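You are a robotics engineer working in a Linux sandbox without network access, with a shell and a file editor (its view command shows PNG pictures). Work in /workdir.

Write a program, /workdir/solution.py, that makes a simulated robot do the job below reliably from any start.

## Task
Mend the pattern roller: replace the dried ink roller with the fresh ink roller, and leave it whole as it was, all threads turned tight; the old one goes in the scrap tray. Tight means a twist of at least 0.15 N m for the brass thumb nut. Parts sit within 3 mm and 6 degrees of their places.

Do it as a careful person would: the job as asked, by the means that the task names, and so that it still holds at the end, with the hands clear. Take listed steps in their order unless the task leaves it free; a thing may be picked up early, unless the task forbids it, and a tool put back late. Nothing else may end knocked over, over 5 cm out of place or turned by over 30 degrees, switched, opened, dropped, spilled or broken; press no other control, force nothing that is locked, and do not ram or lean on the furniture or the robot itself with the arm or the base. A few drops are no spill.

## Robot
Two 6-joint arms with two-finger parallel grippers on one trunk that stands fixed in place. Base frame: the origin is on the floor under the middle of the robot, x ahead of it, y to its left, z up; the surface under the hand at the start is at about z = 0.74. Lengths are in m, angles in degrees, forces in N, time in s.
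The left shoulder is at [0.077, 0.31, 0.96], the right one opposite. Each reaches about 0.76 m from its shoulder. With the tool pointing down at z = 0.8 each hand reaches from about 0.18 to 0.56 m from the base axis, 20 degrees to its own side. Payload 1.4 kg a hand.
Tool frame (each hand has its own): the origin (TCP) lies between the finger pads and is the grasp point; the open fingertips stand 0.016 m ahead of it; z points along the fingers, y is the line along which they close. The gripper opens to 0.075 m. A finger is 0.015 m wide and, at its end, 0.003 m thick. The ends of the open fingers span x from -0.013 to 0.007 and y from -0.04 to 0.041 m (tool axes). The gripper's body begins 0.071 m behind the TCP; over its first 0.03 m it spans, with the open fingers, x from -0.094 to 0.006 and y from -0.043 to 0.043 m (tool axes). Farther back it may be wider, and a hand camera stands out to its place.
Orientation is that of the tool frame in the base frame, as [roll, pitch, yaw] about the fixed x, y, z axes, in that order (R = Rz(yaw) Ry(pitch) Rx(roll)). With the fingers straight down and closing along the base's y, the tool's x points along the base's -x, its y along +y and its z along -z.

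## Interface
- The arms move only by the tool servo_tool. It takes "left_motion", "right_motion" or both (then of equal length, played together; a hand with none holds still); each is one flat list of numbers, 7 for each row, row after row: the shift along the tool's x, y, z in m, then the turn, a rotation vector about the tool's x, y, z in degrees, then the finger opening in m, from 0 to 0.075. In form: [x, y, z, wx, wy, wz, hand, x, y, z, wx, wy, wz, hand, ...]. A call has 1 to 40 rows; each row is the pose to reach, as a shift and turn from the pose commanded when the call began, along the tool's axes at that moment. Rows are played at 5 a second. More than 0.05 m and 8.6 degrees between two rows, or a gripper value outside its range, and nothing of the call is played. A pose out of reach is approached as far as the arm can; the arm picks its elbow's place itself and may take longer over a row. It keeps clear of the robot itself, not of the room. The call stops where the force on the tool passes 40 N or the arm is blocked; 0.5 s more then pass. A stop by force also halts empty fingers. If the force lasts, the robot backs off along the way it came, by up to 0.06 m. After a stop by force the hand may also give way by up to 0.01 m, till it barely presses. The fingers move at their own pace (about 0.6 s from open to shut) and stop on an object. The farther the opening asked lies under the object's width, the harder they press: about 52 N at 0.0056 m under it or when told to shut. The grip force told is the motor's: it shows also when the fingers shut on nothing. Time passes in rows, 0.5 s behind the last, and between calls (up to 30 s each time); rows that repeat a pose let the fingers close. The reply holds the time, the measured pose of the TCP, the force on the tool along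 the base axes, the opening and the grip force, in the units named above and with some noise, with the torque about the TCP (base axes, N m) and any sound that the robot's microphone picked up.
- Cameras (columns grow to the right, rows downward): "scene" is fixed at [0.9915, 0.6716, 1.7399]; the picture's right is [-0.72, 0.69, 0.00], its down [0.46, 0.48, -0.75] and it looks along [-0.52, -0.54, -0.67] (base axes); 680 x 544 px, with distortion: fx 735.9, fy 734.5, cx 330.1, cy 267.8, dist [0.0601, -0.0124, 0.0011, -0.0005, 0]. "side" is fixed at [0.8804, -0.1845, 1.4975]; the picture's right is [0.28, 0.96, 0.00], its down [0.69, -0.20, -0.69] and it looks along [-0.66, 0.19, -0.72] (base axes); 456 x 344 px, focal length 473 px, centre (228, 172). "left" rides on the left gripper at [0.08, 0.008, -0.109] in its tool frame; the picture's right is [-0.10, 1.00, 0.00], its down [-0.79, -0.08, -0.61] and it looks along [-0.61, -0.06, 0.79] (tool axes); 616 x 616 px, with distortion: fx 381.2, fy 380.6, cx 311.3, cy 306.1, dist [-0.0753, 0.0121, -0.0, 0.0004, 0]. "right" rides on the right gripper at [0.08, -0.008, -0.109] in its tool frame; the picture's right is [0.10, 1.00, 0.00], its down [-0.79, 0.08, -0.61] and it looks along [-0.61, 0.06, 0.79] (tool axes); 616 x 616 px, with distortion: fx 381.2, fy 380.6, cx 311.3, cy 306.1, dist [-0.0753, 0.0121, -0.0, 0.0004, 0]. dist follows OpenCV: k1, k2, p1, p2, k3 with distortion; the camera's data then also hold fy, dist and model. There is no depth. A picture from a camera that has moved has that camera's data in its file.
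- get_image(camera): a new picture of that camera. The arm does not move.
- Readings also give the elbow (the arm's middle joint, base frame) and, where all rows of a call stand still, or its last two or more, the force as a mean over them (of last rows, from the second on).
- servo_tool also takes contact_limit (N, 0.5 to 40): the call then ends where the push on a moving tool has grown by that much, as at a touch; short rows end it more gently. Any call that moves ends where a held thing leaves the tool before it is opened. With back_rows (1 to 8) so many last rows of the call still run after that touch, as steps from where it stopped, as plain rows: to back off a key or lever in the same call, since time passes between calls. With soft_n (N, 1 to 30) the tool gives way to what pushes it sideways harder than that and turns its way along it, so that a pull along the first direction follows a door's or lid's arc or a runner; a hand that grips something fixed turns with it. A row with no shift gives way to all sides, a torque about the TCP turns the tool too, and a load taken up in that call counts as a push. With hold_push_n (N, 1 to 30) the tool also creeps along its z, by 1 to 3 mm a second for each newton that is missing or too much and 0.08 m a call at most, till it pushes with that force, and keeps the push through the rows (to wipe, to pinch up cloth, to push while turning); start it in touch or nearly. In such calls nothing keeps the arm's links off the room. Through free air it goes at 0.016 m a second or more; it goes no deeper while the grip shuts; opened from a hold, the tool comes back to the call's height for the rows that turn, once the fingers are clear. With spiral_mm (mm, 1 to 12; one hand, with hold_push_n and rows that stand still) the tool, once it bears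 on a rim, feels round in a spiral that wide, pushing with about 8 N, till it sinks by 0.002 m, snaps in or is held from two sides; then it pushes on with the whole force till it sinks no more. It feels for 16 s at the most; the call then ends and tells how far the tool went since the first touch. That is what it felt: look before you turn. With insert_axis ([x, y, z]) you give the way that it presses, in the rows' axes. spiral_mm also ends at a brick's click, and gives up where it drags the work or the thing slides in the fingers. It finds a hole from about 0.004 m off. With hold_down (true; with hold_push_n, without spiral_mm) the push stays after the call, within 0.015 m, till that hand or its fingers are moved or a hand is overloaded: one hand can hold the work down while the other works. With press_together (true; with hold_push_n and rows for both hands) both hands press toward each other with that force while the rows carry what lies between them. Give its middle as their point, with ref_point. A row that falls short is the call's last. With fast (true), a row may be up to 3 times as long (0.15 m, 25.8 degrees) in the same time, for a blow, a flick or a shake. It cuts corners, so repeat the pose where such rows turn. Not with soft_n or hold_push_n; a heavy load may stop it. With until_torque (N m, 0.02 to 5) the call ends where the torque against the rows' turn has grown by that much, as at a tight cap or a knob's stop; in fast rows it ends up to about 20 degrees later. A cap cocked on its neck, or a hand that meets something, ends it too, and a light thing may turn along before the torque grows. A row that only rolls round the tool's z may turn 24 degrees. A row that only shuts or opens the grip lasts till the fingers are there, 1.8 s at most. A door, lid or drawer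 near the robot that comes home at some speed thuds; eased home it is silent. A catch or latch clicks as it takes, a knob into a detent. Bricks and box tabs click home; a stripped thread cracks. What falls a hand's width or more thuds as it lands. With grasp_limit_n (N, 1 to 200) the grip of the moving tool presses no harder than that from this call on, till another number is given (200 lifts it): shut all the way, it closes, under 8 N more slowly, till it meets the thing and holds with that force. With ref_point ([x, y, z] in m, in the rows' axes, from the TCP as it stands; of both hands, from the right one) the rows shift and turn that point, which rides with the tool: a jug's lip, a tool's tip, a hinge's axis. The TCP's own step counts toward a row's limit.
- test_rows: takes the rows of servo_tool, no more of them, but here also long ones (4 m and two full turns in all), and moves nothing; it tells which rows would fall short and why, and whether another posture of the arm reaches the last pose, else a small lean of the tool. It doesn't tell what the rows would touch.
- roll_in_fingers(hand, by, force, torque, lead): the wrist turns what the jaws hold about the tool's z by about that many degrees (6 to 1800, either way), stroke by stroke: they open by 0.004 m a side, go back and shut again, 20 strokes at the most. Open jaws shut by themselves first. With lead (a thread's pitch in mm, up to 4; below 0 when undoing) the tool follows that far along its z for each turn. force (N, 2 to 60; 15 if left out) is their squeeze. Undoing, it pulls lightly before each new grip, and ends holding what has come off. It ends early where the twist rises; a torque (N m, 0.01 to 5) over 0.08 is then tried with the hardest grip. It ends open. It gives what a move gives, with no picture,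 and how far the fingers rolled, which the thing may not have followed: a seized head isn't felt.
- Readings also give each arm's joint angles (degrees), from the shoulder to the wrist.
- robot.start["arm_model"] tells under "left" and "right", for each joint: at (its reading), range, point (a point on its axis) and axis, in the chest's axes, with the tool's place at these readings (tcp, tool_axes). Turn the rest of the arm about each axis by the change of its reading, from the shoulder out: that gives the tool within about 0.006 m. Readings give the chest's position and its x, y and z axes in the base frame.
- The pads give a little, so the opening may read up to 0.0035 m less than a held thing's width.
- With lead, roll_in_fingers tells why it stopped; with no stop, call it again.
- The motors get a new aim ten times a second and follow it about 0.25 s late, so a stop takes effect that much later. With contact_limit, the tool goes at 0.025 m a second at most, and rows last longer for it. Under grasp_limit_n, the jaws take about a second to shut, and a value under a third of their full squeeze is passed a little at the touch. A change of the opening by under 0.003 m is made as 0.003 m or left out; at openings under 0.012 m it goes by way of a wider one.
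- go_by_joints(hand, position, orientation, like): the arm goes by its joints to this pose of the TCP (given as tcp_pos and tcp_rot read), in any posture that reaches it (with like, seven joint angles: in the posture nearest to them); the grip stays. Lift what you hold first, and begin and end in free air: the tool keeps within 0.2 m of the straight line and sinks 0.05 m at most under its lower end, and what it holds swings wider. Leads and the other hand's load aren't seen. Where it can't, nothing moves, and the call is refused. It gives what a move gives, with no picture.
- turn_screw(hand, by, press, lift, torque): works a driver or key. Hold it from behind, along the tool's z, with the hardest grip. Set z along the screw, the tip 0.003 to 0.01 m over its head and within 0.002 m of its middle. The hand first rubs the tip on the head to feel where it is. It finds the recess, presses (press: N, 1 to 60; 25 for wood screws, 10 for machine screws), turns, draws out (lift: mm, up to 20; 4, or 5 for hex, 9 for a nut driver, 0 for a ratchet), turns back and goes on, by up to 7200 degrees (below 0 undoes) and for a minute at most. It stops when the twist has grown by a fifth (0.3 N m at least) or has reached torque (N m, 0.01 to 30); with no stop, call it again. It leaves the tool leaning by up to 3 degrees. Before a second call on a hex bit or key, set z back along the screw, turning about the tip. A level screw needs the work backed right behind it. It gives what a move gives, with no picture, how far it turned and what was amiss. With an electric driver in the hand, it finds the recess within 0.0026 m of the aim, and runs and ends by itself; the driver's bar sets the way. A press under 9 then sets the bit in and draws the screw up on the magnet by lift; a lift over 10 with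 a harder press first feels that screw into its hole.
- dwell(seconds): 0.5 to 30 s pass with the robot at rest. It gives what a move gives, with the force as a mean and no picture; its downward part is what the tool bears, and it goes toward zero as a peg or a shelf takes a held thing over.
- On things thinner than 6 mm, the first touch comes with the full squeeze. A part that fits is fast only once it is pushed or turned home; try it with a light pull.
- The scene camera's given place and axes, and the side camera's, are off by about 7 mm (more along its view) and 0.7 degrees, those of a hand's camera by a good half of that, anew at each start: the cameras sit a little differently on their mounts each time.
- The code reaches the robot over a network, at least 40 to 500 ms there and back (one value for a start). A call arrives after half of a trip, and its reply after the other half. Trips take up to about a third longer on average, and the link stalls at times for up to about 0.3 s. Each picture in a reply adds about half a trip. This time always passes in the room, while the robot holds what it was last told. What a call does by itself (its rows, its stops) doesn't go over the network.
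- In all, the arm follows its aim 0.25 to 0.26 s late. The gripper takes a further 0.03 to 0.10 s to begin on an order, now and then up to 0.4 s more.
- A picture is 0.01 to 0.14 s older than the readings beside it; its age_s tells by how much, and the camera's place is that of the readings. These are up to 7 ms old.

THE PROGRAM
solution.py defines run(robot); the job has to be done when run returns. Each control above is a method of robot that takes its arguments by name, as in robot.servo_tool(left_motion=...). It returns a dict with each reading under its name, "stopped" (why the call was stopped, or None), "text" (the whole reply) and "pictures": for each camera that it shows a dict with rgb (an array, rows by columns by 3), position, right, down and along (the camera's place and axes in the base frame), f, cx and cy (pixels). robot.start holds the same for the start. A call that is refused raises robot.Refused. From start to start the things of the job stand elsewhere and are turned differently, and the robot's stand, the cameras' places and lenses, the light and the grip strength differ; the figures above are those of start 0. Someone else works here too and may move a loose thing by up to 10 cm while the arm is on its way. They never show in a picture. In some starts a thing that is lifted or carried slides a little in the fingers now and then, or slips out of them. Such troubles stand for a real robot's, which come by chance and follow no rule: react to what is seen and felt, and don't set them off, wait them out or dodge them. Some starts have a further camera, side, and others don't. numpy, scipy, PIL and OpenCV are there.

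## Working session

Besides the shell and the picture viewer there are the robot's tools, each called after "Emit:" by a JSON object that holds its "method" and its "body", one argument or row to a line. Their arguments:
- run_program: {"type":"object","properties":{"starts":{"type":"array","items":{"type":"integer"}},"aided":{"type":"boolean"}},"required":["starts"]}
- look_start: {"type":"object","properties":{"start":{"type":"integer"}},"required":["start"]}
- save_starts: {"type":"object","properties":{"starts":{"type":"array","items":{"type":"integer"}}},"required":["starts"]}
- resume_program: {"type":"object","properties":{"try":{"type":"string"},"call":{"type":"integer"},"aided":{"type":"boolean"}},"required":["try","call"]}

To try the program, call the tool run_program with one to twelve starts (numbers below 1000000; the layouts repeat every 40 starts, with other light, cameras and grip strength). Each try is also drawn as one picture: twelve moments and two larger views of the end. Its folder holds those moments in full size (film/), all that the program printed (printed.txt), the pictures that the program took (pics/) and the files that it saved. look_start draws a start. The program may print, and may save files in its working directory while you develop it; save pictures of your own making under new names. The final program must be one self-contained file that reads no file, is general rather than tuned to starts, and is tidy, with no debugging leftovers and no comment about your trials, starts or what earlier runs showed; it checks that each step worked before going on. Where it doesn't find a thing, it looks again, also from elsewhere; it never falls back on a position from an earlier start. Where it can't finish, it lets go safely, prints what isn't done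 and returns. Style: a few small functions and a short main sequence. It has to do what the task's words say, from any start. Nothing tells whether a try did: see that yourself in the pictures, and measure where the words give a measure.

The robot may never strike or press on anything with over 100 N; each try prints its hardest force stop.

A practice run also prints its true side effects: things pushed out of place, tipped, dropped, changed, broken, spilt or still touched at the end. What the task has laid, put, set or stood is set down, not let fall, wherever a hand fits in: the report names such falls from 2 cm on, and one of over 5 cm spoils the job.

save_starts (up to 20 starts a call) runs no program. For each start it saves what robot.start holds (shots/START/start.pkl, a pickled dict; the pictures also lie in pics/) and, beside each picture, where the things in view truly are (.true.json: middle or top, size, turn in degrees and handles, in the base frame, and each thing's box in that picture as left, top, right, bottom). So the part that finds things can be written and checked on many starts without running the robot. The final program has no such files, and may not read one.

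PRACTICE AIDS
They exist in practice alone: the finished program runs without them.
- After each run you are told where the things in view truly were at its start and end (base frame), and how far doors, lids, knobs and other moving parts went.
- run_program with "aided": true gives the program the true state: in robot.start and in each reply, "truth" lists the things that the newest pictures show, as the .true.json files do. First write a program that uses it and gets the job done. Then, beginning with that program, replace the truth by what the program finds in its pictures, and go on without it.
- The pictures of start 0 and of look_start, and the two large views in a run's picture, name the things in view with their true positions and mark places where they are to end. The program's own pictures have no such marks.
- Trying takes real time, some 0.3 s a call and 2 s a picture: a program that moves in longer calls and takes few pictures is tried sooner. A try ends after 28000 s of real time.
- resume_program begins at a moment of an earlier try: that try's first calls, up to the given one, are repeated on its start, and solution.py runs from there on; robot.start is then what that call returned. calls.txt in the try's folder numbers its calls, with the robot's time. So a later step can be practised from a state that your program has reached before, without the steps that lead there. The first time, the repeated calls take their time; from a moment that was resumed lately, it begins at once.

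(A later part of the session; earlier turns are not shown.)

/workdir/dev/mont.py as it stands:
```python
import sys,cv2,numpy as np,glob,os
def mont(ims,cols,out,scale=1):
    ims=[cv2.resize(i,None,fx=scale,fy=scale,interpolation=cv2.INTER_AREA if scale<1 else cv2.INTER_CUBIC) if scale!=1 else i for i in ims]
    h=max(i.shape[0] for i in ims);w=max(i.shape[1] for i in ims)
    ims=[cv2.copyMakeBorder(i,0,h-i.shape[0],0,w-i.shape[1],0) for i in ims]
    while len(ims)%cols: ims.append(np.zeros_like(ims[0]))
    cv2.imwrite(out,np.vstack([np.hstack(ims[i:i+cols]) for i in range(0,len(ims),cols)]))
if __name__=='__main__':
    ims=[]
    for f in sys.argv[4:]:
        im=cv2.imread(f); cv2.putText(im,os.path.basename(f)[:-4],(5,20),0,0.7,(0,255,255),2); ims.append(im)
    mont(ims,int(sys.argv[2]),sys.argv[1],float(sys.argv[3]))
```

```bash
cd /workdir && cat dev/p_hand.py dev/p_bench.py
```

```text
# ---------------------------------------------------------------- the hands

JOINTS = [0, 1, 3, 4, 5, 6]
MOUNTS = {"left": pose([0.08, 0.008, -0.1094], turn(np.array([-28.43, -31.38, 91.76]) * DEG)),
          "right": pose([0.08, -0.008, -0.1094], turn(np.array([-30.56, -27.73, 81.09]) * DEG))}
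FINGER = np.array([(-32.09, 1.14, -16.14), (-17.22, 0.13, 0.37), (-4.6, 0.15, 14.4), (5.81, 0.17, 14.34),
                   (6.42, 2.71, 14.49), (6.64, 7.55, -13.21), (6.76, 20.94, -45.44),
                   (7, 30, -65), (-45, 2, -60), (-6, 0, 16), (-6, 3, 16), (6.5, 0, 16), (6.5, 3, 16)]) * MM
FINGER_CLOUD = Solid(FINGER).cloud
BODY_CLOUD = np.vstack([Solid(box(-94, 8, -50, 50, -130, -68)).cloud,
                        apply(MOUNTS["left"], Solid(box(-24, 24, -24, 24, -26, 4)).cloud)])
PINCH = np.array([-1, 0, 9.5]) * MM


def tool(point, yaw, lean):
    """The tool's pose with the pinch at this point; it leans about the line the fingers close along."""
    axes = standing(point, yaw, -lean)[:3, :3] @ np.diag([-1.0, 1, -1])
    return pose(point - axes @ PINCH, axes)


def yaw_of(place):
    return bearing(np.cross(place[:3, 1], UP))


def fingers(opening, points=FINGER):
    return [(points + [0, opening / 2, 0]) * [1, sign, 1] for sign in (1, -1)]


def width_of(name, play=0.0):
    return 2 * (HALF[name][0] + play)


def gripper(*openings):
    return np.vstack([BODY_CLOUD, *(part for opening in openings for part in fingers(opening, FINGER_CLOUD))])


def between(start, end, share):
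    """A pose on the straight way between two, with the hand never turned through its back."""
    swing = UP * (yaw_of(end) - yaw_of(start)) * DEG
    rest = turn_of(turn(-swing) @ end[:3, :3] @ start[:3, :3].T)
    axes = turn(swing * share) @ turn(rest * share) @ start[:3, :3]
    return pose(apply(start, PINCH) * (1 - share) + apply(end, PINCH) * share - axes @ PINCH, axes)


class FingerEdge:
    """A finger's outline as the hand's camera sees it."""
    paint, weight, hollow = DARK, 1.0, True

    def __init__(self, points):
        self.points = points[:7][::-1] if points[0, 1] > 0 else points[:7]

    def rim(self, place, eye):
        return np.c_[0:6, 1:7]


class Linkage:
    """One arm's joints, for telling what it reaches."""

    def __init__(self, start, side):
        model = start["arm_model"][side]
        chest = pose(start["chest position"], np.transpose(start["chest axes"]))
        self.rest, self.range = np.radians(model["at"])[JOINTS], np.radians(model["range"])[JOINTS]
        self.points = apply(chest, np.array(model["point"])[JOINTS])
        self.axes = np.array(model["axis"])[JOINTS] @ chest[:3, :3].T
        self.axes /= norm(self.axes, axis=1)[:, None]
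        self.tool = chest @ pose(model["tcp"], Rotation.from_matrix(np.transpose(model["tool_axes"])).as_matrix())

    def forward(self, angles):
        motion, axes, points = HERE, [], []
        for axis, point, angle in zip(self.axes, self.points, angles - self.rest):
            axes.append(motion[:3, :3] @ axis)
            points.append(apply(motion, point))
            motion = motion @ twist(np.r_[0, 0, 0, axis * angle], pose(point))
        place = motion @ self.tool
        return place, np.c_[np.cross(axes, place[:3, 3] - points), axes].T

    def spare(self, goal):
        """Degrees left to the nearest joint limit or to a stretched elbow; below 0 if out of reach."""
        angles, scale = self.rest, np.repeat([1, 0.2], 3)
        for _ in range(14):
            place, slopes = self.forward(angles)
            miss, slopes = gap(goal, place) * scale, slopes * scale[:, None]
            if norm(miss) < 0.3 * MM:
                room = np.r_[angles - self.range[:, 0], self.range[:, 1] - angles] / DEG
                return min(room.min(), (angles[2] / DEG - 25) / 2)
            step = np.linalg.solve(slopes.T @ slopes + 1e-4 * np.eye(6), slopes.T @ miss)
            angles = np.clip(angles + step * min(1, 0.6 / abs(step).max()), *self.range.T)
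        return -1.0


class Hand:
    """One hand. `read` is its pose by the motors, `error` what its camera adds to that, `aim` its command."""

    def __init__(self, bench, side):
        self.bench, self.robot, self.side, self.reply = bench, bench.robot, side, bench.robot.start
        self.linkage = Linkage(self.reply, side)
        self.mount, self.error = MOUNTS[side], np.zeros(6)
        self.sent, self.grip, self.checked = bench.work @ self.read, self.opening, None
        self.load, self.hold = None, HERE

    @property
    def read(self):
        axes = Rotation.from_euler("xyz", self.reply[self.side + "_tcp_rot"], degrees=True).as_matrix()
        return inv(self.bench.work) @ pose(self.reply[self.side + "_tcp_pos"], axes)

    @property
    def place(self):
        return shifted(self.read, self.error)

    @property
    def aim(self):
        return inv(self.bench.work) @ self.sent

    @property
    def home(self):
        return inv(self.bench.work) @ tool(np.array([0.24, 0.4 if self.side == "left" else -0.4, 0.96]), 0, 0)

    @property
    def opening(self):
        return min(self.reply[self.side + "_opening"], 0.075)

    @property
    def torque(self):
        return self.reply[self.side + "_wrist_torque"][2]

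    def holds(self, name):
        return -4.5 * MM < self.opening - width_of(name) < 3.5 * MM

    def command(self, place):
        return shifted(place, -self.error)

    def spare(self, place):
        return self.linkage.spare(self.bench.work @ self.command(place))

    def play(self, aims, **options):
        """Runs the command through these poses; False if the call was cut short."""
        rows = []
        for aim in aims:
            step = inv(self.aim) @ aim
            rows += [*step[:3, 3], *turn_of(step) / DEG, self.grip]
        self.reply = self.robot.servo_tool(**{self.side + "_motion": [float(v) for v in rows]}, **options)
        short = self.reply["stopped"] or any("out of reach" in key for key in self.reply)
        aim = self.read if short else aims[-1]
        if "row's line" in str(short):
            path = [self.aim, *aims]
            path = [between(a, b, share) for a, b in zip(path, path[1:]) for share in np.linspace(0, 1, 9)]
            aim = min(path, key=lambda place: norm(gap(place, self.read)[:3]))
        self.sent = self.bench.work @ aim
        if short: note('   short',[v[:150] for k,v in self.reply.items() if k=='stopped' and v or 'out of reach' in k],*ft(self))  #D
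        if self.load and not self.holds(self.load):
            raise Slip
        return not short

    def steer(self, aim, speed=0.1, rest=3, **options):
        """Eases the command along a straight line to this one."""
        step = gap(aim, self.aim)
        angle = max(norm(step[3:]) / DEG, abs(yaw_of(aim) - yaw_of(self.aim)))
        count = int(np.ceil(1.6 * max(norm(step[:3]) * 5 / speed, angle / 7.5, 0.5)))
        shares = (1 - np.cos(np.arange(1, count + 1) * np.pi / count)) / 2
        aims = [between(self.aim, aim, share) for share in shares] + [aim] * rest
        return all(self.play(aims[at:at + 40], **options) for at in range(0, len(aims), 40))

    def go(self, place, **options):
        return self.steer(self.command(place), **options)

    def rise(self, height, **options):
        return self.steer(raised(self.aim, height), **options)

    def swoop(self, aim):
        """Lifts a little and comes down steadily on this command; joints that start from rest stick and jump."""
        lift = [raised(between(self.aim, aim, share), share * 11 * MM) for share in (0.3, 0.7, 1, 1)]
        self.play(lift + [raised(aim, height * MM) for height in (9.5, 7.5, 5.5, 3.5, 1.5, 0, 0, 0)])

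    def settle(self, place, within, tries):
        """Corrects the command till the hand has come to rest near this place."""
        for _ in range(tries):
            miss = gap(place, self.place)
            if norm(miss[:3]) < within and norm(miss[3:]) < 20 * within:
                return
            self.steer(shifted(self.aim, 0.5 * miss))

    def set_grip(self, opening, force=None):
        self.grip = opening
        self.play([self.aim] * (5 if force else 3), **({"grasp_limit_n": force} if force else {}))

    def picture(self):
        picture = Picture(self.robot.get_image(camera=self.side)["pictures"][self.side])
        picture.place = self.mount
        return picture

    def calibrate(self):
        """Finds how the camera sits on the gripper from the outline of the fingers."""
        edges = [(FingerEdge(points), HERE) for points in fingers(self.opening)]
        fit = Fit(self.picture(), [(edges, self.mount, spread(5, 5, 5, 0.15, 0.15, 0.15))], 36)
        note('calibrate',self.side,fit.match,mmdeg(gap(inv(fit.motions[0]) @ self.mount,self.mount)))  #D
        if fit.match > 0.7:
            self.mount = inv(fit.motions[0]) @ self.mount
        return fit.match > 0.7

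    def view(self):
        """A picture placed in the work frame, with the gripper masked out."""
        picture = self.picture()
        for points in fingers(self.opening):
            cv2.fillPoly(picture.free, [picture.pixels(points[:9]).round().astype(np.int32)], 0)
        picture.free[400:] = 0
        picture.free = cv2.erode(picture.free, np.ones((7, 7), np.uint8))
        picture.place = self.place @ self.mount
        return picture


# ---------------------------------------------------------------- finding things

PLAY, LIFT = spread(0.6, 0.8, 0, 0, 0, 0.4), spread(0.3, 0.3, 3, 1.5, 1, 0.3)


def find_board(picture, level):
    """The work frame in the picture's own frame, found from the teal side plate."""
    solids, best = placed({"board": HERE, "frame": HERE, **{name: SEATS[name] for name in ("plate", "nut")}}), (0, None)
    for middle, axis, size in picture.blobs(COLOURS["plate"], level + 33 * MM):
        for yaw in (axis - 90, axis + 90) if 18 * MM < size < 55 * MM else ():
            guess = standing(middle, yaw) @ pose(np.array([0, 5, -33]) * MM)
            reach = int(picture.focus[0] * 0.025 / norm(middle - picture.place[:3, 3]))
            fit = Fit(picture, [([(solid, guess @ place) for solid, place in solids], guess,
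                                 spread(10, 10, 5, 2, 2, 5))], reach)
            if fit.seen > 60 and fit.match > max(0.5, best[0]):
                best = fit.match, fit.motions[0] @ guess
    note('board',best[0])  #D
    return best[1]


def upended(name, place):
    """The same pose of a thing that is alike both ways up, with its z not pointing down."""
    if place[2, 2] < 0:
        place = place @ standing((0, 0, 0), 0, 180)
    return standing(place[:3, 3], bearing(place[:3, 2]), tilt_of(place)) if name in ROUND else place


def on_frame(point):
    return abs(point[0]) < 32 * MM and -160 * MM < point[1] < 80 * MM


class Bench:
    """What is known of the work: `mounted` parts are placed on the frame, `loose` ones on the bench."""

    def __init__(self, robot):
        self.robot, self.frame, self.loose = robot, HERE, {}
        self.mounted = {name: SEATS[name] for name in ("old", "plate", "nut")}
        self.cameras = [name for name in ("scene", "side") if name in robot.start["pictures"]]
        self.work = pose([0.42, 0, BENCH_TOP - TABLE])
        self.hands = [Hand(self, side) for side in ("left", "right")]

    def places(self, *without):
        places = {"board": HERE, "frame": self.frame, "trunk": inv(self.work) @ pose(self.robot.start["chest position"]),
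                  **self.loose, **{name: self.frame @ seat for name, seat in self.mounted.items()}}
        return {name: place for name, place in places.items() if name not in without}

    def hidden(self, hand, place, points):
        """Whether the robot's trunk hides any of these points from the hand's camera at this pose."""
        return SHAPES["trunk"][0].hides(self.places()["trunk"], (place @ hand.mount)[:3, 3], points).any()

    def register(self, picture, pivot, doubt, play):
        """Places the picture by the board and the frame; the frame has some play in its cleats."""
        frame, others = self.places("board", "trunk", *self.loose, *ROUND), self.places("board", "frame", "plate")
        for scale in (doubt, 2 * doubt + 1):
            fit = Fit(picture, [(placed({"board": HERE}), pivot, scale * spread(1.5, 1.5, 1.5, 0.5, 0.5, 0.5)),
                                (placed(frame), self.frame, play)], int(8 * scale), placed(others))
            note('   fit',scale,fit.match,fit.seen)  #D
            if fit.match > 0.55 and fit.seen > 40:
                picture.place, self.frame = inv(fit.motions[0]) @ picture.place, fit.motions[1] @ self.frame
                return True
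        return False

    def look(self, hand, play=PLAY):
        """A picture of the hand's camera; it also tells where the hand, the frame and the load are."""
        picture = hand.view()
        if hand.load:
            self.check_load(hand, picture)
        step = gap(hand.read, hand.checked)
        ok = False  #D
        if self.register(picture, hand.place, min(1 + norm(step[:3]) * 15 + norm(step[3:]), 3), play):
            hand.error, hand.checked = gap(picture.place @ inv(hand.mount), hand.read), hand.read
            ok = True  #D
        note('look' if ok else 'BLIND',hand.side,mmdeg(hand.error),'pinch',apply(hand.place,PINCH)*1000,'frame',mmdeg(gap(self.frame,HERE))[[0,1,5]]); keep(self,hand,picture)  #D
        return picture

    def check_load(self, hand, picture):
        """Follows a thing that slides in the fingers, and masks it out of the picture."""
        solids, pivot = placed({hand.load: hand.place @ hand.hold}), hand.place @ pose(PINCH)
        fits = [Fit(picture, [(solids, pivot, spread(0.5 * scale, 0.4, 0.5 * scale, 0.5, 1.5 * scale, 0.5))], 4 * scale)
                for scale in (1, 6)]
        fit = fits[int(fits[1].match > fits[0].match + 0.05)]
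        if fit.match > 0.55:
            hand.hold = inv(hand.place) @ fit.motions[0] @ hand.place @ hand.hold
        note('   load',hand.load,fits[0].match,fits[1].match,fit.seen,mmdeg(gap(inv(pivot)@fit.motions[0]@pivot,HERE)),'tilt',tilt_of(hand.place@hand.hold))  #D
        picture.mask(apply(hand.place @ hand.hold, SHAPES[hand.load][0].points))

    def fit(self, picture, name, guess, doubt, reach=0.0, shown=0.25):
        """How well a thing's outline fits up to `reach` from this guess, and its pose there."""
        reach = int(min(picture.focus[0] * reach / norm(guess[:3, 3] - picture.place[:3, 3]), 40))
        fit = Fit(picture, [(placed({name: guess}), pose(guess[:3, 3]), doubt)], reach, placed(self.places(name)))
        if fit.seen <= 12 or fit.outline.shown < shown:
            return 0, guess
        inside = fit.outline.across(picture.log, np.array([-3.0]))[:, 0]
        mistaken = name in ("old", "fresh") and (np.percentile(inside @ PURPLE, 70) > 0.25) != (name == "fresh")
        if name in ("old", "fresh") and fit.match>.6: INK.append((name,np.percentile(inside @ PURPLE, 70)))  #D
        return fit.match * (not mistaken), fit.motions[0] @ guess

    def measure(self, picture, name, guess, reach, shown):
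        """Fits a loose thing and sets it on its support, level or on its side where it is nearly so."""
        match, place = self.fit(picture, name, guess, spread(6, 6, 4, 8, 8, 10), reach, shown)
        if match < 0.45:
            return 0, place
        place, relief = upended(name, place), Relief({"board": HERE} if name == "tray" else self.places(name))
        middle, rests = place[:3, 3], [(place, 2)]
        if tilt_of(place) < 20:
            rests.insert(0, (standing(middle, bearing(place[:3, 0])), 0))
        if tilt_of(place) > 75 and name in ROUND:
            rests.insert(0, (standing(middle, bearing(place[:3, 2]), 90), 0))
        for rest, sway in rests:
            drop = relief.over(middle + (apply(rest, SHAPES[name][0].cloud) - middle) * [0.7, 0.7, 1])
            if abs(drop) < 13 * MM:
                rest = pose(picture.on_level(picture.pixels(middle), middle[2] - drop)[0], rest[:3, :3])
                firm, rest = self.fit(picture, name, rest, spread(2, 2, 0, sway, sway, 3))
                if firm > match - (0.25 if sway else 0.12):
                    return max(firm, 0.95 * match), upended(name, rest)
        buried = relief.over(middle[None]) < -5 * MM - HALF[name][2]
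        return 0 if buried or drop > 25 * MM else 0.9 * match, place

    def track(self, picture, name):
        """Whether a loose thing is still about where it was; its pose is brought up to date."""
        match, place = self.measure(picture, name, self.loose[name], 8 * MM, 0.25) if name in self.loose else (0, None)
        if name in self.loose: note('   track',name,match,show(place),truth(self,name))  #D
        if match > 0.6:
            self.loose[name] = place
        return match > 0.6

    def spot(self, picture, name):
        """Whether a loose thing shows anywhere in the picture; its pose is brought up to date."""
        best, size = (0.6, None), HALF[name].max()
        blobs = [*picture.blobs(COLOURS[name], HALF[name][2]),
                 *(blob for blob in picture.blobs(COLOURS[name], 45 * MM) if on_frame(blob[0]))]
        for middle, axis, width in blobs:
            if norm(middle) > 0.5 or not 0.3 * size < width < 1.3 * size:
                continue
            turns = {"plate": [(axis - 90, 0), (axis + 90, 0)], "tray": [(yaw, 0) for yaw in (0, 22, 45, 67)]}
            for yaw, tilt in turns.get(name, [(0, 0)] + [(yaw, 90) for yaw in range(0, 180, 30)]):
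                found = self.measure(picture, name, standing(middle, yaw, tilt), 15 * MM, 0.6)
                best = max(best, found, key=lambda row: row[0])
        if best[1] is not None:
            self.loose[name] = best[1]
            note('   spot',name,best[0],show(best[1]),truth(self,name))  #D
        return best[1] is not None

    def seated(self, picture, name):
        """Whether a part is on its pins, the nut anywhere on its thread; it then counts as mounted."""
        half = THREAD / 2 * (name == "nut")
        seat = self.frame @ raised(SEATS[name], half)
        match, place = self.fit(picture, name, seat, spread(0.3, 0.3, 2 + half / MM, 0.5, 0.5, 0.3), 3 * MM + half)
        off = gap(place, seat)
        note('   seated',name,match,mmdeg(off),'z',place[2,3]*1000,truth(self,name),truth(self,'frame'))  #D
        if match < 0.55 or norm(off[:2]) > 1.8 * MM or abs(off[2]) > 2 * MM + half or tilt_of(place) > 2.5:
            return False
        self.loose.pop(name, None)
        self.mounted[name] = raised(SEATS[name], half + np.clip(off[2], -half, half))
        return True

    def overlook(self, camera):
        """A picture of a fixed camera, placed in the work frame."""
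        picture = Picture(self.robot.get_image(camera=camera)["pictures"][camera])
        picture.place = inv(self.work) @ picture.place
        self.register(picture, HERE, 3, 0 * PLAY)
        return picture
```

```bash
cd /workdir && cat dev/p_model.py dev/p_plan.py
```

```text
# ---------------------------------------------------------------- the things, in the work frame
# Its origin lies on the board's top under the ink roller's axle, y runs from handle to wheel.
# Shapes are given in mm.

TEAL, PURPLE, RED = np.array([[-1, 0.5, 0.5], [0, -1.2, 1.2], [1, -0.5, -0.5]])
WOOD, BROWN, BRASS = np.array([[1.7, 1.7, -3.4], [1.2, -0.2, -2], [0, 1.2, -1.2]])
WHITE, DARK, SHADE = np.array([[-0.6, 1, 0], [-0.4, -0.4, -0.4], [0, -1, -1]])
MAUVE, FACE = np.array([[-1, -1, 1.3], TEAL, -TEAL]), np.array([TEAL, -SHADE])


def prism(outline, low, high):
    return np.vstack([np.c_[outline, np.full(len(outline), z)] for z in (low, high)]) * MM


def box(x0, x1, y0, y1, low, high):
    return prism([(x0, y0), (x1, y0), (x1, y1), (x0, y1)], low, high)


def arc(radius, x=0, y=0, start=0, end=352.5):
    angles = np.arange(start, end + 1, 7.5) * DEG
    return np.c_[x + radius * np.cos(angles), y + radius * np.sin(angles)]


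def lathe(*rings, y=0):
    """A round shape from pairs of radius and height."""
    return np.vstack([prism(arc(radius, 0, y), height - 0.01, height) for radius, height in rings])


def roller(paint):
    body = lathe(*((radius, side * z) for side in (-1, 1) for radius, z in ((14.5, 11.1), (13.3, 12.3), (7, 12.7))))
    return [Solid(body, paint), *(Solid(lathe((radius, z)), colour) for z in (-12.75, 12.75)
                                  for radius, colour in ((7.1, -1.5 * DARK), (4.35, DARK)))]


BENCH_TOP, TABLE = 0.74, -9 * MM
STUD, WHEEL = -44.7, 43.9
CHEEK = np.vstack([arc(8, 8, 51.7, 0, 90), arc(8, -8, 51.7, 90, 180), arc(16, 0, -48.7, 180, 360)])
SQUARE = np.vstack([arc(12, 30.7 * x, 30.7 * y, start, start + 90)
                    for x, y, start in ((1, 1, 0), (-1, 1, 90), (-1, -1, 180), (1, -1, 270))])
POSTS = {"nut": Solid(lathe((3.1, 36), (3.1, 51), (2, 52.8), y=STUD), -TEAL),
         "fresh": Solid(lathe((4.05, 6), (4.05, 35)), -TEAL)}
SHAPES = {
    "board": [Solid(box(-160, 39.7, -271.2, 168.8, -9, 0), WOOD, 0.3),
              Solid(prism(arc(3.5, -80.3, 119.2), 0, 11), BROWN, 2),
              *(Solid(box(-115.3, -65.5, y, y + 6.7, 0, 7.7), BROWN) for y in (-74.9, 5.4)),
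              *(Solid(box(x, x + 7.7, y, y + 17.6, 0, 7.4), BROWN) for x in (-24.4, 16.7) for y in (-55.3, 33.1))],
    "frame": [Solid(lathe((25.2, 33.5), y=WHEEL), WHITE), Solid(lathe((28.5, 8), (28.5, 33), y=WHEEL)),
              Solid(prism(CHEEK, 0, 6), TEAL, 0.5), Solid(prism(CHEEK, 5.9, 6), FACE, 0.5), Solid(box(-13, 13, -58.8, -32.5, 6, 36)),
              Solid(box(-13, 13, -156, -58, 8, 34)), Solid(box(-10, 10, 59, 68, 0, 7.4)), *POSTS.values(),
              *(Solid(lathe((2.5, 34), (2.5, 41.5), (1.5, 43.5), y=y)) for y in (0, WHEEL))],
    "plate": [Solid(prism(CHEEK, -3, 3), TEAL), Solid(prism(CHEEK, 2.9, 3), FACE),
              *(Solid(lathe((radius, 3), y=y), SHADE, 2) for radius, y in ((3.45, STUD), (3, 0), (3, WHEEL)))],
    "nut": [Solid(lathe((7, -5), (11.1, -3.4), (11.9, -2.6), (11.9, 4.2), (11.1, 5)), BRASS),
            Solid(lathe((3.23, 5.02)), DARK)],
    "trunk": [Solid(box(-150, 153, -440, 440, -170, -110))],
    "old": roller(MAUVE),
    "fresh": roller(PURPLE),
    "tray": [Solid(np.vstack([prism(SQUARE * 0.95, -12, -11), prism(SQUARE, 8.5, 9.5)]), RED, hollow=True),
             Solid(prism(SQUARE * 0.9, -12, -8)),
             *(Solid(box(*sides, 4, 9.5)) for near in (-42, 38)
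               for sides in ((near, near + 4, -35, 35), (-35, 35, near, near + 4)))],
}
# Middle and range of log(r / g), log(b / g) and brightness.
COLOURS = {"plate": ([-1.2, 0, -0.3], [0.55, 0.4, 3]), "nut": ([0.3, -1.1, -0.4], [0.35, 0.42, 3]),
           "old": ([0.1, 0.1, -0.7, 0.05, 0.08, -0.25], [0.18, 0.18, 0.5]), "fresh": ([0.5, 0.9, -1], [0.5, 0.55, 3]),
           "tray": ([1.5, -0.1, -1], [0.55, 0.4, 3])}
HALF = {name: abs(shapes[0].points).max(0) for name, shapes in SHAPES.items()}
SEATS = {"plate": pose(UP * 39 * MM), "nut": pose(np.array([0, STUD, 47.3]) * MM),
         "old": pose(UP * 21 * MM), "fresh": pose(UP * 21 * MM)}
ROUND = ("nut", "old", "fresh")
THREAD = 6 * MM


def placed(places):
    return [(solid, place) for name, place in places.items() for solid in SHAPES[name]]


class Relief:
    """The height of all that stands on the bench, on a millimetre grid."""

    def __init__(self, places):
        levels = np.full((1200, 1200), TABLE, np.float32)
        corners = [apply(place, solid.points) for solid, place in placed(places) if not solid.hollow]
        for points in sorted(corners, key=lambda points: points[:, 2].max()):
            cv2.fillConvexPoly(levels, cv2.convexHull(self.cells(points)), points[:, 2].max())
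        self.levels = {0: levels}

    @staticmethod
    def cells(points):
        return (points[..., :2] / MM + 600).round().clip(0, 1199).astype(np.int32)

    def over(self, points, margin=0):
        """How high the points stand over what lies within `margin` mm of them."""
        if margin not in self.levels:
            patch = cv2.getStructuringElement(cv2.MORPH_ELLIPSE, (2 * margin + 1, 2 * margin + 1))
            self.levels[margin] = cv2.dilate(self.levels[0], patch)
        u, v = self.cells(points).T
        return (points[:, 2] - self.levels[margin][v, u]).min()

    def room(self, points):
        """The free space beside the points, in mm."""
        return next((margin for margin in (8, 5, 3, 1) if self.over(points, margin) > 0), 0)


# ---------------------------------------------------------------- choosing how to take and to put

LEANS = (15, 22, 29, 36)
YAWS = range(-150, 151, 20)
BARS = np.array([-90, -30, 10.7]) * MM
Way = namedtuple("Way", "yaw lean depth along last_lean askew")
Plan = namedtuple("Plan", "hand way put goal")


def gripper_round(name):
    return gripper(width_of(name), width_of(name, 6 * MM))


def grasp(name, place, way, relief):
    """The tool's pose round a thing, its tips `depth` under the middle or as low as there is room."""
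    if name == "plate":
        take = place @ tool(np.array([0, way.along, 0]), way.yaw, way.lean)
    else:
        square = (bearing(place[:3, 2]) - way.yaw + 90) % 180 - 90
        take = tool(place[:3, 3], way.yaw + square * (tilt_of(place) > 6), way.lean)
    points = apply(take, gripper_round(name))
    depth = place[2, 3] - points[:, 2].min()
    lift = max(depth - way.depth, 1.2 * MM - relief.over(points, 1))
    return raised(take, lift), depth - lift


def ways_to_take(name, place):
    """Each way with the lean that then sets the thing upright, and the tilt that is left."""
    if name == "plate":
        return [Way(yaw, lean, depth * MM, along * MM, lean, 0)
                for yaw in (-90, 90) for lean in LEANS for depth in (5.5, 1.8) for along in (-2, -24, 22)]
    if tilt_of(place) < 6:
        return [Way(yaw, lean, (3.6 if name == "nut" else 5) * MM, 0, lean, 0) for yaw in YAWS for lean in LEANS]
    ways, axis = [], bearing(place[:3, 2])
    for yaw, tilt in ((axis, tilt_of(place)), (axis % 360 - 180, -tilt_of(place))):
        for lean in (-28, -15, 0, *LEANS):
            upright = (lean + tilt + 90) % 180 - 90
            last = np.clip(upright, -28, 36)
            ways.append(Way(yaw, lean, 7 * MM, 0, *((last, abs(upright - last)) if abs(upright - last) < 34 else (lean, 90))))
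    return ways


def ease(hand, name, place, relief):
    """How much reach and room a hand has to spare at this pose; below 0 where it lacks one."""
    room = relief.room(apply(place, gripper_round(name)))
    spare = hand.spare(raised(place, 15 * MM)) - 2.5 if room else -1
    return -1 if spare < 0 else min(spare, 10) + room


def carrying(name, hold, put, goal):
    """The tool's pose, turned about as `put`, that brings a held thing to its goal."""
    if name == "plate":
        return goal @ inv(hold)
    axis = upended(name, put @ hold)[:3, 2]
    axes = turn(np.cross(axis, UP) * (axis[2] > 0.98)) @ put[:3, :3]
    place = pose(goal[:3, 3] - axes @ hold[:3, 3], axes)
    return raised(place, goal[2, 3] - HALF[name][2] - apply(place @ hold, SHAPES[name][0].points)[:, 2].min())


def choose(bench, name, goals, tried):
    """The best plan for moving a thing to the first goal within reach, or None; plans like those tried count less."""
    place, relief, takes = bench.places()[name], Relief(bench.places(name)), []
    for way in ways_to_take(name, place):
        take, depth = grasp(name, place, way, relief)
        for hand in bench.hands if depth > 1.5 * MM else ():
            merit = ease(hand, name, take, relief)
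            if merit >= 0 and not bench.hidden(hand, raised(take, 40 * MM), place[None, :3, 3]):
                merit -= 4 * sum(old.hand is hand and old.way.lean == way.lean and abs(old.way.yaw - way.yaw) < 30
                                 for old in tried)
                merit += (2 * depth - abs(way.along) / 2) / MM - (abs(way.lean - 15) + way.askew) / 4
                takes.append((merit, hand, way, take))
    for goal in goals:
        plans, known = [], {}
        for merit, hand, way, take in sorted(takes, key=lambda row: -row[0])[:60]:
            for yaw in YAWS if name in ROUND else (way.yaw,):
                put = carrying(name, inv(take) @ place, tool(UP, yaw, way.last_lean), goal)
                key = hand, yaw, way[1:], round(take[2, 3] / MM)
                if key not in known:
                    known[key] = ease(hand, name, put, relief)
                if known[key] >= 0:
                    score = merit + known[key] - 0.02 * abs(yaw_of(put) - yaw_of(take)) - 0.005 * abs(yaw)
                    plans.append((score, Plan(hand, way, put, goal)))
        if plans:
            p=max(plans, key=lambda row: row[0]); note('plan',name,p[1].hand.side,np.array(p[1].way)*[1,1,1000,1000,1,1],'put',yaw_of(p[1].put),tilt_of(p[1].put),show(goal),(round(float(p[0])),))  #D
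            return max(plans, key=lambda row: row[0])[1]
    return None


def resting_places(bench, name):
    """Free places on the board for a thing, the handiest first; the plate goes on its two bars."""
    taken = bench.places(name)
    grid = [np.array([x, y, HALF[name][2] / MM]) * MM for x in range(-140, -39, 10) for y in range(-230, 141, 10)]
    if name == "plate":
        spots = [BARS + np.array([x, y, 0]) * MM for x in (0, 8, -8) for y in (0, -10, 10)]
        spots += sorted(grid, key=lambda spot: norm(spot - BARS))
    else:
        spots = sorted(grid, key=lambda spot: norm(spot - SEATS[name][:3, 3]))
        if "plate" in bench.mounted:
            taken["plate"] = pose(BARS)
    relief, margin = Relief(taken), 6 if name == "plate" else 20
    return [pose(spot) for spot in spots if relief.over(SHAPES[name][0].cloud + spot, margin) > -0.5 * MM][:16]


def choose_strokes(bench):
    """The hand, lean and range of yaws that turn the nut farthest at a stroke."""
    point, relief, options = bench.places()["nut"][:3, 3] + UP * 8 * MM, Relief(bench.places("nut")), []
    for hand in bench.hands:
        for lean in LEANS:
            yaws = [yaw for yaw in range(-120, 121, 10) if hand.spare(tool(point, yaw, lean)) > 5
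                    and relief.room(apply(tool(point, yaw, lean), BODY_CLOUD)) > 5]
            span = min(10 * len(yaws) - 10, 180)
            if span > 30:
                options.append((span - 2 * lean + len(yaws), (hand, lean, np.mean(yaws) + np.array([-span, span]) / 2)))
    if not options:
        raise Trouble("neither hand reaches the thumb nut")
    o=max(options, key=lambda row: row[0])[1]; note('strokes',o[0].side,*o[1:])  #D
    return max(options, key=lambda row: row[0])[1]


def choose_view(bench, point, hands):
    """A hand and its pose from which its camera looks down on this point from well above."""
    for lean, distance in ((0, 0.27), (15, 0.25), (30, 0.25), (-15, 0.3)):
        views = []
        for hand in hands:
            for yaw in range(-90, 91, 30):
                place = tool(point, yaw, lean)
                place[:3, 3] += point - apply(place @ hand.mount, np.array([0, -0.4, 0.92]) * distance)
                hidden = bench.hidden(hand, place, point + box(-25, 25, -25, 25, -9, 0))
                views.append((min(hand.spare(place), 12) - abs(yaw) / 30 - 10 * hidden, hand, place))
        merit, hand, place = max(views, key=lambda row: row[0])
        if merit > 4:
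            return hand, place
    return None, None
```

```bash
cd /workdir && cat dev/p_geom.py dev/p_track.py
```

```text
from collections import namedtuple
from contextlib import suppress

import cv2
import numpy as np
from scipy.ndimage import gaussian_filter1d
from scipy.spatial import ConvexHull
from scipy.spatial.transform import Rotation

MM = 0.001
DEG = np.pi / 180
UP = np.array([0.0, 0.0, 1.0])
HERE = np.eye(4)
inv = np.linalg.inv
norm = np.linalg.norm


class Trouble(Exception):
    """A step that can't be finished."""


class Slip(Exception):
    """The load has left the fingers."""


# ---------------------------------------------------------------- poses

def turn(vector):
    return cv2.Rodrigues(np.asarray(vector, float))[0]


def turn_of(matrix):
    return Rotation.from_matrix(matrix[:3, :3]).as_rotvec()


def pose(place=(0, 0, 0), axes=np.eye(3)):
    matrix = np.eye(4)
    matrix[:3, :3], matrix[:3, 3] = axes, place
    return matrix


def standing(place, yaw=0.0, tilt=0.0):
    return pose(place, turn(UP * yaw * DEG) @ turn([0, tilt * DEG, 0]))


def apply(matrix, points):
    return np.asarray(points) @ matrix[:3, :3].T + matrix[:3, 3]


def twist(step, pivot):
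    """The motion that shifts by step[:3] and turns by step[3:], in the axes of the pivot pose."""
    return pivot @ pose(step[:3], turn(step[3:])) @ inv(pivot)


def shifted(place, step):
    return pose(place[:3, 3] + step[:3], turn(step[3:]) @ place[:3, :3])


def gap(goal, now):
    """The step by which one pose is shifted to another."""
    return np.r_[goal[:3, 3] - now[:3, 3], turn_of(goal[:3, :3] @ now[:3, :3].T)]


def raised(place, height):
    return pose(UP * height) @ place


def bearing(vector):
    return np.arctan2(vector[1], vector[0]) / DEG


def tilt_of(place):
    return np.arccos(min(abs(place[2, 2]), 1)) / DEG


def spread(*values):
    """Expected errors: three shifts in mm and three turns in degrees."""
    return np.array(values) * np.repeat([MM, DEG], 3)


# ---------------------------------------------------------------- fitting shapes to pictures

class Solid:
    """A convex shape. `paint` holds up to three weightings of log(r, g, b) that make it stand out by about 1."""

    def __init__(self, points, paint=None, weight=1.0, hollow=False):
        self.points, self.paint, self.weight, self.hollow = np.array(points, float), paint, weight, hollow
        self.faces = np.unique(ConvexHull(self.points).equations.round(7), axis=0)
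        random = np.random.default_rng(0)
        ends, share = self.points[random.integers(len(points), size=(2, 200))], random.random((200, 1))
        self.cloud = np.vstack([self.points, ends[0] * share + ends[1] * (1 - share)])

    def rim(self, place, eye):
        """Pairs of corner numbers round the outline, as seen from above."""
        rays = apply(place, self.points) - eye
        flat = rays[:, :2] / np.maximum(-rays[:, 2:], MM)
        ring = ConvexHull(flat).vertices
        return np.c_[ring, np.roll(ring, -1)]

    def hides(self, place, eye, points):
        eye, points = apply(inv(place), eye), apply(inv(place), points)
        depth = points @ self.faces[:, :3].T + self.faces[:, 3] + 0.3 * MM
        rate = (eye - points) @ self.faces[:, :3].T + 1e-12
        cross = -depth / rate
        enter = np.where(rate < 0, cross, 0).max(1)
        return np.maximum(enter, 0) < np.where(rate > 0, cross, 1).min(1)


class Picture:
    """One picture with its lens; `place` is the camera's pose in the frame one works in."""

    def __init__(self, data):
        self.rgb = data["rgb"].astype(np.float32)
        self.log = np.log(cv2.GaussianBlur(self.rgb, (0, 0), 0.8) + 12)
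        self.focus = np.array([data["f"], data.get("fy", data["f"])])
        self.centre = np.array([data["cx"], data["cy"]])
        self.dist = np.array(data.get("dist", np.zeros(5)), float)
        axes = np.array([data["right"], data["down"], data["along"]]).T
        self.place = pose(data["position"], Rotation.from_matrix(axes).as_matrix())
        self.free = np.ones(self.rgb.shape[:2], np.uint8)

    def pixels(self, points):
        local = apply(inv(self.place), points)
        x, y = np.moveaxis(local[..., :2] / np.maximum(local[..., 2:], MM), -1, 0).clip(-1.5, 1.5)
        k1, k2, p1, p2, k3 = self.dist
        r = x * x + y * y
        gain = 1 + r * (k1 + r * (k2 + r * k3))
        bent = [x * gain + 2 * p1 * x * y + p2 * (r + 2 * x * x),
                y * gain + p1 * (r + 2 * y * y) + 2 * p2 * x * y]
        return np.stack(bent, -1) * self.focus + self.centre

    def on_level(self, pixels, height):
        """Where the rays through these pixels meet a level plane."""
        flat = (np.reshape(pixels, (-1, 1, 2)) - self.centre) / self.focus
        flat = cv2.undistortPoints(flat, np.eye(3), self.dist).reshape(-1, 2)
        rays = np.c_[flat, np.ones(len(flat))] @ self.place[:3, :3].T
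        eye = self.place[:3, 3]
        return eye + rays * ((height - eye[2]) / np.minimum(rays[:, 2], -0.02))[:, None]

    def shows(self, pixels, margin=4):
        size = np.array(self.free.shape[::-1])
        u, v = np.clip(pixels, 0, size - 1).astype(int).T
        return ((pixels > margin) & (pixels < size - 1 - margin)).all(1) & (self.free[v, u] > 0)

    def blobs(self, colour, height):
        """Middle, bearing and spread on a level plane of the largest patches of this colour."""
        red, green, blue = np.moveaxis(self.log, -1, 0)
        tones = np.stack([red - green, blue - green, green - np.percentile(green, 75)], -1)
        for tone in np.reshape(colour[0], (-1, 3)):
            like = (norm((tones - tone) / colour[1], axis=2) < 1) & (self.free > 0)
            _, labels, stats, _ = cv2.connectedComponentsWithStats(like.astype(np.uint8))
            for label in 1 + np.argsort(-stats[1:, 4])[:12]:
                if stats[label, 4] >= 12:
                    points = self.on_level(np.argwhere(labels == label)[:, ::-1], height)
                    sizes, axes = np.linalg.eigh(np.cov(points[:, :2].T))
                    yield points.mean(0), bearing(axes[:, 1]), np.sqrt(sizes[1])

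    def mask(self, points, margin=3):
        """Leaves out the part of the picture that these points span."""
        hull = cv2.convexHull(self.pixels(points).round().astype(np.int32))
        cv2.fillConvexPoly(self.free, hull, 0)
        cv2.polylines(self.free, [hull], True, 0, 2 * margin)

    @staticmethod
    def read(image, pixels):
        u, v = np.moveaxis(pixels.astype(np.float32), -1, 0)
        return cv2.remap(image, u, v, cv2.INTER_LINEAR, borderMode=cv2.BORDER_REPLICATE)


class Outline:
    """Points along the visible outline of placed solids, with their outward normals in a picture."""

    def __init__(self, picture, solids, others=(), spacing=3.0):
        eye, rows = picture.place[:3, 3], []
        for number, (solid, place) in enumerate(solids):
            if solid.paint is None:
                continue
            pairs = solid.rim(place, eye)
            a, b = apply(place, solid.points[pairs.T])
            length = norm(b - a, axis=1) / norm((a + b) / 2 - eye, axis=1) * picture.focus[0]
            ends = np.r_[0, np.cumsum(length)]
            at = np.arange(spacing / 2, ends[-1], spacing)
            side = np.searchsorted(ends, at) - 1
            share = (at - ends[side]) / length[side]
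            along = (b - a)[side]
            rows.append(np.c_[a[side] + along * share[:, None], along / norm(along, axis=1)[:, None],
                              np.tile([*np.resize(solid.paint, 9), solid.weight, number], (len(at), 1))])
        whole, rows = len(rows[0]), np.vstack(rows)
        rows = rows[picture.shows(picture.pixels(rows[:, :3]))]
        for solid, place in [*solids, *others]:
            if len(rows) and not solid.hollow:
                rows = rows[~solid.hides(place, eye, rows[:, :3])]
        self.points, self.paint = rows[:, :3], rows[:, 6:15].reshape(-1, 3, 3)
        self.weight, self.number = rows[:, 15], rows[:, 16].astype(int)
        self.pixels, self.shown = picture.pixels(self.points), (self.number == 0).sum() / max(whole, 1)
        along = picture.pixels(self.points + rows[:, 3:6] * 1e-5) - self.pixels
        self.normal = np.c_[-along[:, 1], along[:, 0]] / (norm(along, axis=1)[:, None] + 1e-12)
        self.picture = picture

    def slopes(self, pivot):
        """How far each point moves outward, in pixels, for each part of a twist about the pivot."""
        moved = [self.picture.pixels(apply(twist(step, pivot), self.points)) for step in np.eye(6) * 1e-5]
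        return np.einsum("knc,nc->nk", moved - self.pixels, self.normal) / 1e-5

    def across(self, image, offsets):
        pixels = self.pixels[:, None] + self.normal[:, None] * offsets[..., None]
        return self.picture.read(image, pixels)

    def drops(self, strip, span):
        """How much the paint falls off outward, over `span` places of a strip of log colours."""
        level = np.einsum("ntc,nkc->knt", strip, self.paint)
        return (level[..., :-span] - level[..., span:]).max(0)

    def contrast(self, reach):
        """How much each place across the outline looks like the solid's edge, from 0 to 1."""
        offsets = np.arange(-reach - 2.0, reach + 3)
        drops, free = self.drops(self.across(self.picture.log, offsets), 4), self.across(self.picture.free, offsets)
        return (drops * free[:, :-4] * free[:, 4:] * 1.5 - 0.2).clip(0, 1)

    def edges(self):
        """The edge's offset at each point to a fraction of a pixel, and how clear that edge is."""
        offsets = np.arange(-5, 5.1, 0.5)
        strip = gaussian_filter1d(self.across(self.picture.rgb, offsets), 1.2, axis=1)
        logs, change = np.log(strip + 12), norm(strip[:, 2:] - strip[:, :-2], axis=2)
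        strength = change[:, 3:-3] * (self.drops(logs, 4)[:, 2:-2] * 3).clip(0, 1)
        rows, best = np.arange(len(strip)), (strength * np.exp(-(offsets[4:-4] / 4) ** 2)).argmax(1)
        a, b, c = (change[rows, best + k] for k in (2, 3, 4))
        shift = ((a - c) / np.minimum(2 * (a - 2 * b + c), -1e-6)).clip(-1, 1)
        return offsets[best + 4] + shift * 0.5, (self.drops(logs, 8)[rows, best] * 3 - 0.5).clip(0, 1)


def search(outline, slopes, spread, reach):
    """The twist that lays the outline best on edges up to `reach` pixels away."""
    score = outline.contrast(reach) * outline.weight[:, None]
    rows, random = np.arange(len(score)), np.random.default_rng(0)
    best, width = np.zeros((1, len(spread))), reach / 4
    bend = slopes.T @ (slopes * outline.weight[:, None]) / outline.weight.sum()
    while width > 0.8:
        smooth = np.pad(gaussian_filter1d(score, width, axis=1), ((0, 0), (1, 1)))
        root = np.linalg.cholesky(inv(bend / (1.3 * width) ** 2 + np.diag(spread ** -2.0)))
        for _ in range(3):
            tries = best[random.integers(len(best), size=300)] + random.normal(size=(300, len(spread))) @ root.T
            tries = np.vstack([best, tries])
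            where = (tries @ slopes.T + reach + 1.5).clip(0, 2 * reach + 2).astype(int)
            value = smooth[rows, where].sum(1) * np.exp(-0.01 * ((tries / spread) ** 2).sum(1))
            best = tries[np.argsort(-value)[:12]]
        width /= 1.7
    return best[0]


class Fit:
    """Moves bodies till their outlines lie on a picture's edges.

    A body is (placed solids, pivot pose, spread); the first one carries the others along.
    `motions` are the results, `match` is the share of the outline that found its edge.
    """

    def __init__(self, picture, bodies, reach=0, others=()):
        self.bodies, self.motions = bodies, [HERE] * len(bodies)
        self.owner = np.repeat(np.arange(len(bodies)), [len(body[0]) for body in bodies])
        self.spread = np.concatenate([body[2] for body in bodies]) + 1e-7
        for span, cut in [(reach, 0), (reach // 3, 0), (0, 3.0), (0, 1.8), (0, 1.2)]:
            if not cut and span < 4:
                continue
            totals = [self.motions[0]] + [self.motions[0] @ motion for motion in self.motions[1:]]
            solids = [(solid, total @ place) for total, body in zip(totals, bodies) for solid, place in body[0]]
            self.outline = outline = Outline(picture, solids, others, 4.0 if span else 2.5)
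            if len(outline.points) < 8:
                self.match = self.seen = 0
                return
            slopes = np.hstack([outline.slopes(total @ body[1]) * (self.owner[outline.number, None] * k == k * k)
                                for k, (total, body) in enumerate(zip(totals, bodies))])
            steps = search(outline, slopes, self.spread, span) if span else self.refine(slopes, cut)
            self.motions = [motion @ twist(step, body[1])
                            for motion, step, body in zip(self.motions, steps.reshape(-1, 6), bodies)]

    def refine(self, slopes, cut):
        so_far = np.concatenate([gap(inv(body[1]) @ motion @ body[1], HERE)
                                 for motion, body in zip(self.motions, self.bodies)])
        offset, clear = self.outline.edges()
        step = np.zeros(len(so_far))
        for _ in range(6):
            miss = offset - slopes @ step
            weight = self.outline.weight * clear * (1 - (miss / cut).clip(-1, 1) ** 2) ** 2
            bend = slopes.T @ (slopes * weight[:, None]) + np.diag(self.spread ** -2.0)
            step = np.linalg.solve(bend, slopes.T @ (weight * offset) - so_far / self.spread ** 2)
        self.found = (abs(miss) < 1.2) & (clear > 0.3)
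        self.match, self.seen = self.found.mean(), self.found.sum()
        return step
```

```bash
cd /workdir && cat runs/018_start76/notes.txt | cut -c1-170; ls runs/018_start76 runs/018_start76/pics; cat dev/devlib.py dev/rec.py dev/vw.py dev/load.py
```

```text
  0   0s board 0.77
  3   8s calibrate left 0.99 [ 4.39  0.86 -0.91 -0.26  0.04  0.1 ]
  4   8s board 0.81
  5   8s    fit 1.00 0.83 859
  5   8s look left [-7.81 -4.81 -0.8   0.37  1.45  2.88] pinch [-48.74   7.18 143.6 ] frame [ 0.11  0.23 -0.02]
  5   8s    spot fresh 0.90 [-57.2 -20.3  12.7  98.4   0. ] T(-57,-20,13 -141/0)
  8  20s calibrate right 0.97 [-3.62 -3.84  0.9  -0.14  0.23  0.18]
  9  20s board 0
 11  23s calibrate right 0.96 [-0.14  0.14 -0.06  0.01  0.1   0.06]
 12  23s board 0
 14  29s calibrate right 0.96 [-0.11  0.1  -0.11  0.01  0.05  0.04]
 15  29s board 0
 17  37s calibrate right 0.83 [ 0.05  0.06 -0.12 -0.03  0.04  0.05]
 18  37s board 0
 20  42s calibrate right 0.91 [ 0.03  0.1  -0.    0.06 -0.02  0.01]
 21  42s board 0
 23  48s calibrate right 0.93 [-0.11 -0.02  0.09 -0.07  0.04  0.04]
 24  48s board 0
 26  53s calibrate right 0.69 [-0.03  0.09 -0.07  0.08  0.01 -0.01]
 28  57s calibrate right 0.90 [ 0.01  0.12 -0.04  0.08 -0.01 -0.  ]
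 29  57s board 0
 31  64s real time 80.78
runs/018_start76:
calls.txt
film
film.png
kept.pkl
log.pkl
notes.txt
pics
printed.txt
solution.py

runs/018_start76/pics:
000_left.json
000_left.png
000_right.json
000_right.png
000_scene.json
000_scene.png
000_side.json
000_side.png
004_left.json
004_left.png
005_left.json
005_left.png
006_left.json
006_left.png
011_right.json
011_right.png
012_right.json
012_right.png
014_right.json
014_right.png
015_right.json
015_right.png
018_right.json
018_right.png
019_right.json
019_right.png
022_right.json
022_right.png
023_right.json
023_right.png
026_right.json
026_right.png
027_right.json
027_right.png
030_right.json
030_right.png
031_right.json
031_right.png
034_right.json
034_right.png
036_right.json
036_right.png
037_right.json
037_right.png
NAMES={'plate':'side plate','nut':'brass thumb nut','old':'dried ink roller','fresh':'fresh ink roller','tray':'scrap tray','frame':'roller frame'}
def mmdeg(g): return np.r_[g[:3]*1000,g[3:]/DEG]
def show(p): return np.r_[p[:3,3]*1000,bearing(p[:3,0]),tilt_of(p)].round(1)
def ft(h): return np.array(h.reply[h.side+'_ft_force']),np.array(h.reply[h.side+'_wrist_torque']),h.opening*1000,h.reply[h.side+'_gripper_force']
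def fmt(a): return ' '.join(np.array2string(x,precision=2,suppress_small=True,max_line_width=200) if isinstance(x,np.ndarray) else ('%.2f'%x if isinstance(x,float) else str(x)) for x in a)
INK=[]


# ---- development only: records every call
import pickle as _pk, time as _tm
_run=run
NOTES=[]; KEPT=[]
class _Rec:
    def __init__(s,robot): s._r=robot; s.start=robot.start; s.Refused=robot.Refused; s.log=[('start',{},robot.start)]; s.truth=robot.start.get('truth'); s.clock=0
    def __getattr__(s,name):
        f=getattr(s._r,name)
        def call(**kw):
            try: r=f(**kw)
            except s._r.Refused as e: s.log.append((name,kw,e.args)); raise
            s.truth=r.get('truth') or s.truth; s.clock=r.get('clock',s.clock)
            s.log.append((name,kw,{**r,'pictures':{c:{**p,'rgb':None} for c,p in r['pictures'].items()}}))
            for k in r:
                if 'sound' in k or 'hear' in k or 'micro' in k: note('SOUND',k,r[k])
            return r
        return call
_R=[None]
def note(*a): NOTES.append('%3d %3ds '%(len(_R[0].log)-1,_R[0].clock)+fmt(a))
def truth(b,name):
    T={t['name']:t for t in _R[0].truth or []}; t=T.get(NAMES[name])
    if not t: return ''
    if not hasattr(_R[0],'W') or not isinstance(_R[0].__dict__.get('W'),np.ndarray):
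        c=[x for x in _R[0].log[0][2].get('truth',[]) if x['name']=='pattern roller board'][0]['centre']; _R[0].W=np.array([c[0]+.06,c[1]+.051,.749])
    return 'T(%d,%d,%d %d/%d)'%(*np.round((t['centre']-_R[0].W)*1000),t['yaw'],t['tilt'])
def keep(b,h,pic): KEPT.append(dict(call=len(_R[0].log)-1,side=h.side,cam=pic.place,tcp=h.place,read=h.read,mount=h.mount,opening=h.opening,load=h.load,hold=h.hold,frame=b.frame,mounted=dict(b.mounted),loose=dict(b.loose),work=b.work,hands=[{k:v for k,v in x.__dict__.items() if k in('mount','error','sent','grip','checked','load','hold')} for x in b.hands]))
def run(robot):
    _R[0]=r=_Rec(robot); r.W=None; t0=_tm.time()
    try: _run(r)
    finally:
        note('real time',_tm.time()-t0)
        open('notes.txt','w').write('\n'.join(NOTES)+'\n')
        r.log[0]=('start',{},{**robot.start,'pictures':{c:{**p,'rgb':None} for c,p in robot.start['pictures'].items()}})
        _pk.dump(r.log,open('log.pkl','wb')); _pk.dump(KEPT,open('kept.pkl','wb'))
from load import *
# overlay of the model as believed at the given looks:  vw.py RUN calls...
import sys
def views(run,cs,s=1,names=None):
    L=calls(run); K=pickle.load(open(rundir(run)+'/kept.pkl','rb')); ims=[]
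    for k in K:
        if k['call'] not in cs: continue
        pic=Picture(data(L[k['call']][2]['pictures'][k['side']])); pic.place=k['cam']
        P={'board':HERE,'frame':k['frame'],**k['loose'],**{n:k['frame']@p for n,p in k['mounted'].items()}}
        if k['load']: P[k['load']]=k['tcp']@k['hold']
        o=Outline(pic,placed(P),spacing=5)
        im=draw(pic,outline=o,s=s); cv2.putText(im,str(k['call']),(5,20),0,.7,(0,0,255),2); ims.append(im)
    return ims
if __name__=='__main__':
    s=float(os.environ.get('S',1))
    ims=views(sys.argv[1],set(map(int,sys.argv[2:])),s)
    ims=[im[:int(430*s)] for im in ims]
    while len(ims)%2: ims.append(ims[0]*0)
    cv2.imwrite('/workdir/v/m.png',np.vstack([np.hstack(ims[i:i+2]) for i in range(0,len(ims),2)]))
import sys,pickle,glob,os,json,time
sys.path.insert(0,'/workdir/dev')
for _p in('geom','track','model','hand','bench','plan'):
    if os.path.exists('/workdir/dev/p_%s.py'%_p): exec(compile(open('/workdir/dev/p_%s.py'%_p).read(),'p_%s.py'%_p,'exec'))
exec(open('/workdir/dev/devlib.py').read())
VERBOSE=[0]
def note(*a):
    if VERBOSE[0]: print(fmt(a))
def truth(*a): return ''
def keep(*a): pass
from mont import mont
np.set_printoptions(precision=2,suppress=True,linewidth=170)
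def rgb(f): return cv2.imread(f)[...,::-1].copy()
def rundir(run): return sorted(glob.glob('/workdir/runs/'+run+'*'),key=len)[0]
def calls(run):
    """the log with the pictures put back"""
    d=rundir(run)
    L=pickle.load(open(d+'/log.pkl','rb')); fs=sorted(glob.glob(d+'/pics/*.png'),key=lambda f:int(os.path.basename(f).split('_')[0]))
    n=sum(1 for c in L if c[0]=='get_image'); later=fs[len(fs)-n:]; k=0
    for name,kw,r in L:
        if name=='get_image':
            assert kw['camera'] in later[k]; r['pictures'][kw['camera']]['file']=later[k]; k+=1
    for c,p in L[0][2]['pictures'].items(): p['file']=d+'/pics/000_%s.png'%c
    return L
def data(p): return {**p,'rgb':rgb(p['file'])}
def draw(pic,fit=None,outline=None,s=2):
    im=cv2.resize(pic.rgb[...,::-1].astype(np.uint8),None,fx=s,fy=s,interpolation=cv2.INTER_CUBIC)
    for f in (fit if isinstance(fit,list) else [fit] if fit else []):
        o=f.outline
        if not hasattr(f,'found') or len(f.found)!=len(o.pixels): continue
        for p,ok in zip(o.pixels,f.found): cv2.circle(im,tuple(((p+.5)*s-.5).round().astype(int).tolist()),1,(0,255,0) if ok else (255,0,255),-1)
    if outline is not None:
        for p in outline.pixels: cv2.circle(im,tuple(((p+.5)*s-.5).round().astype(int).tolist()),1,(255,0,0),-1)
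    return im
def shot(s):
    st=pickle.load(open('/workdir/shots/%d/start.pkl'%s,'rb')); T={}
    for c in st['pictures']: T.update({t['name']:t for t in json.load(open('/workdir/shots/%d/pics/000_%s.true.json'%(s,c)))['things']})
    c=T['pattern roller board']['centre']; return st,T,pose([c[0]+.06,c[1]+.051,.749])
class Replay:
    def __init__(s,start): s.start=start; s.next=None
    def get_image(s,camera): return {'pictures':{camera:data(s.next)}}
```

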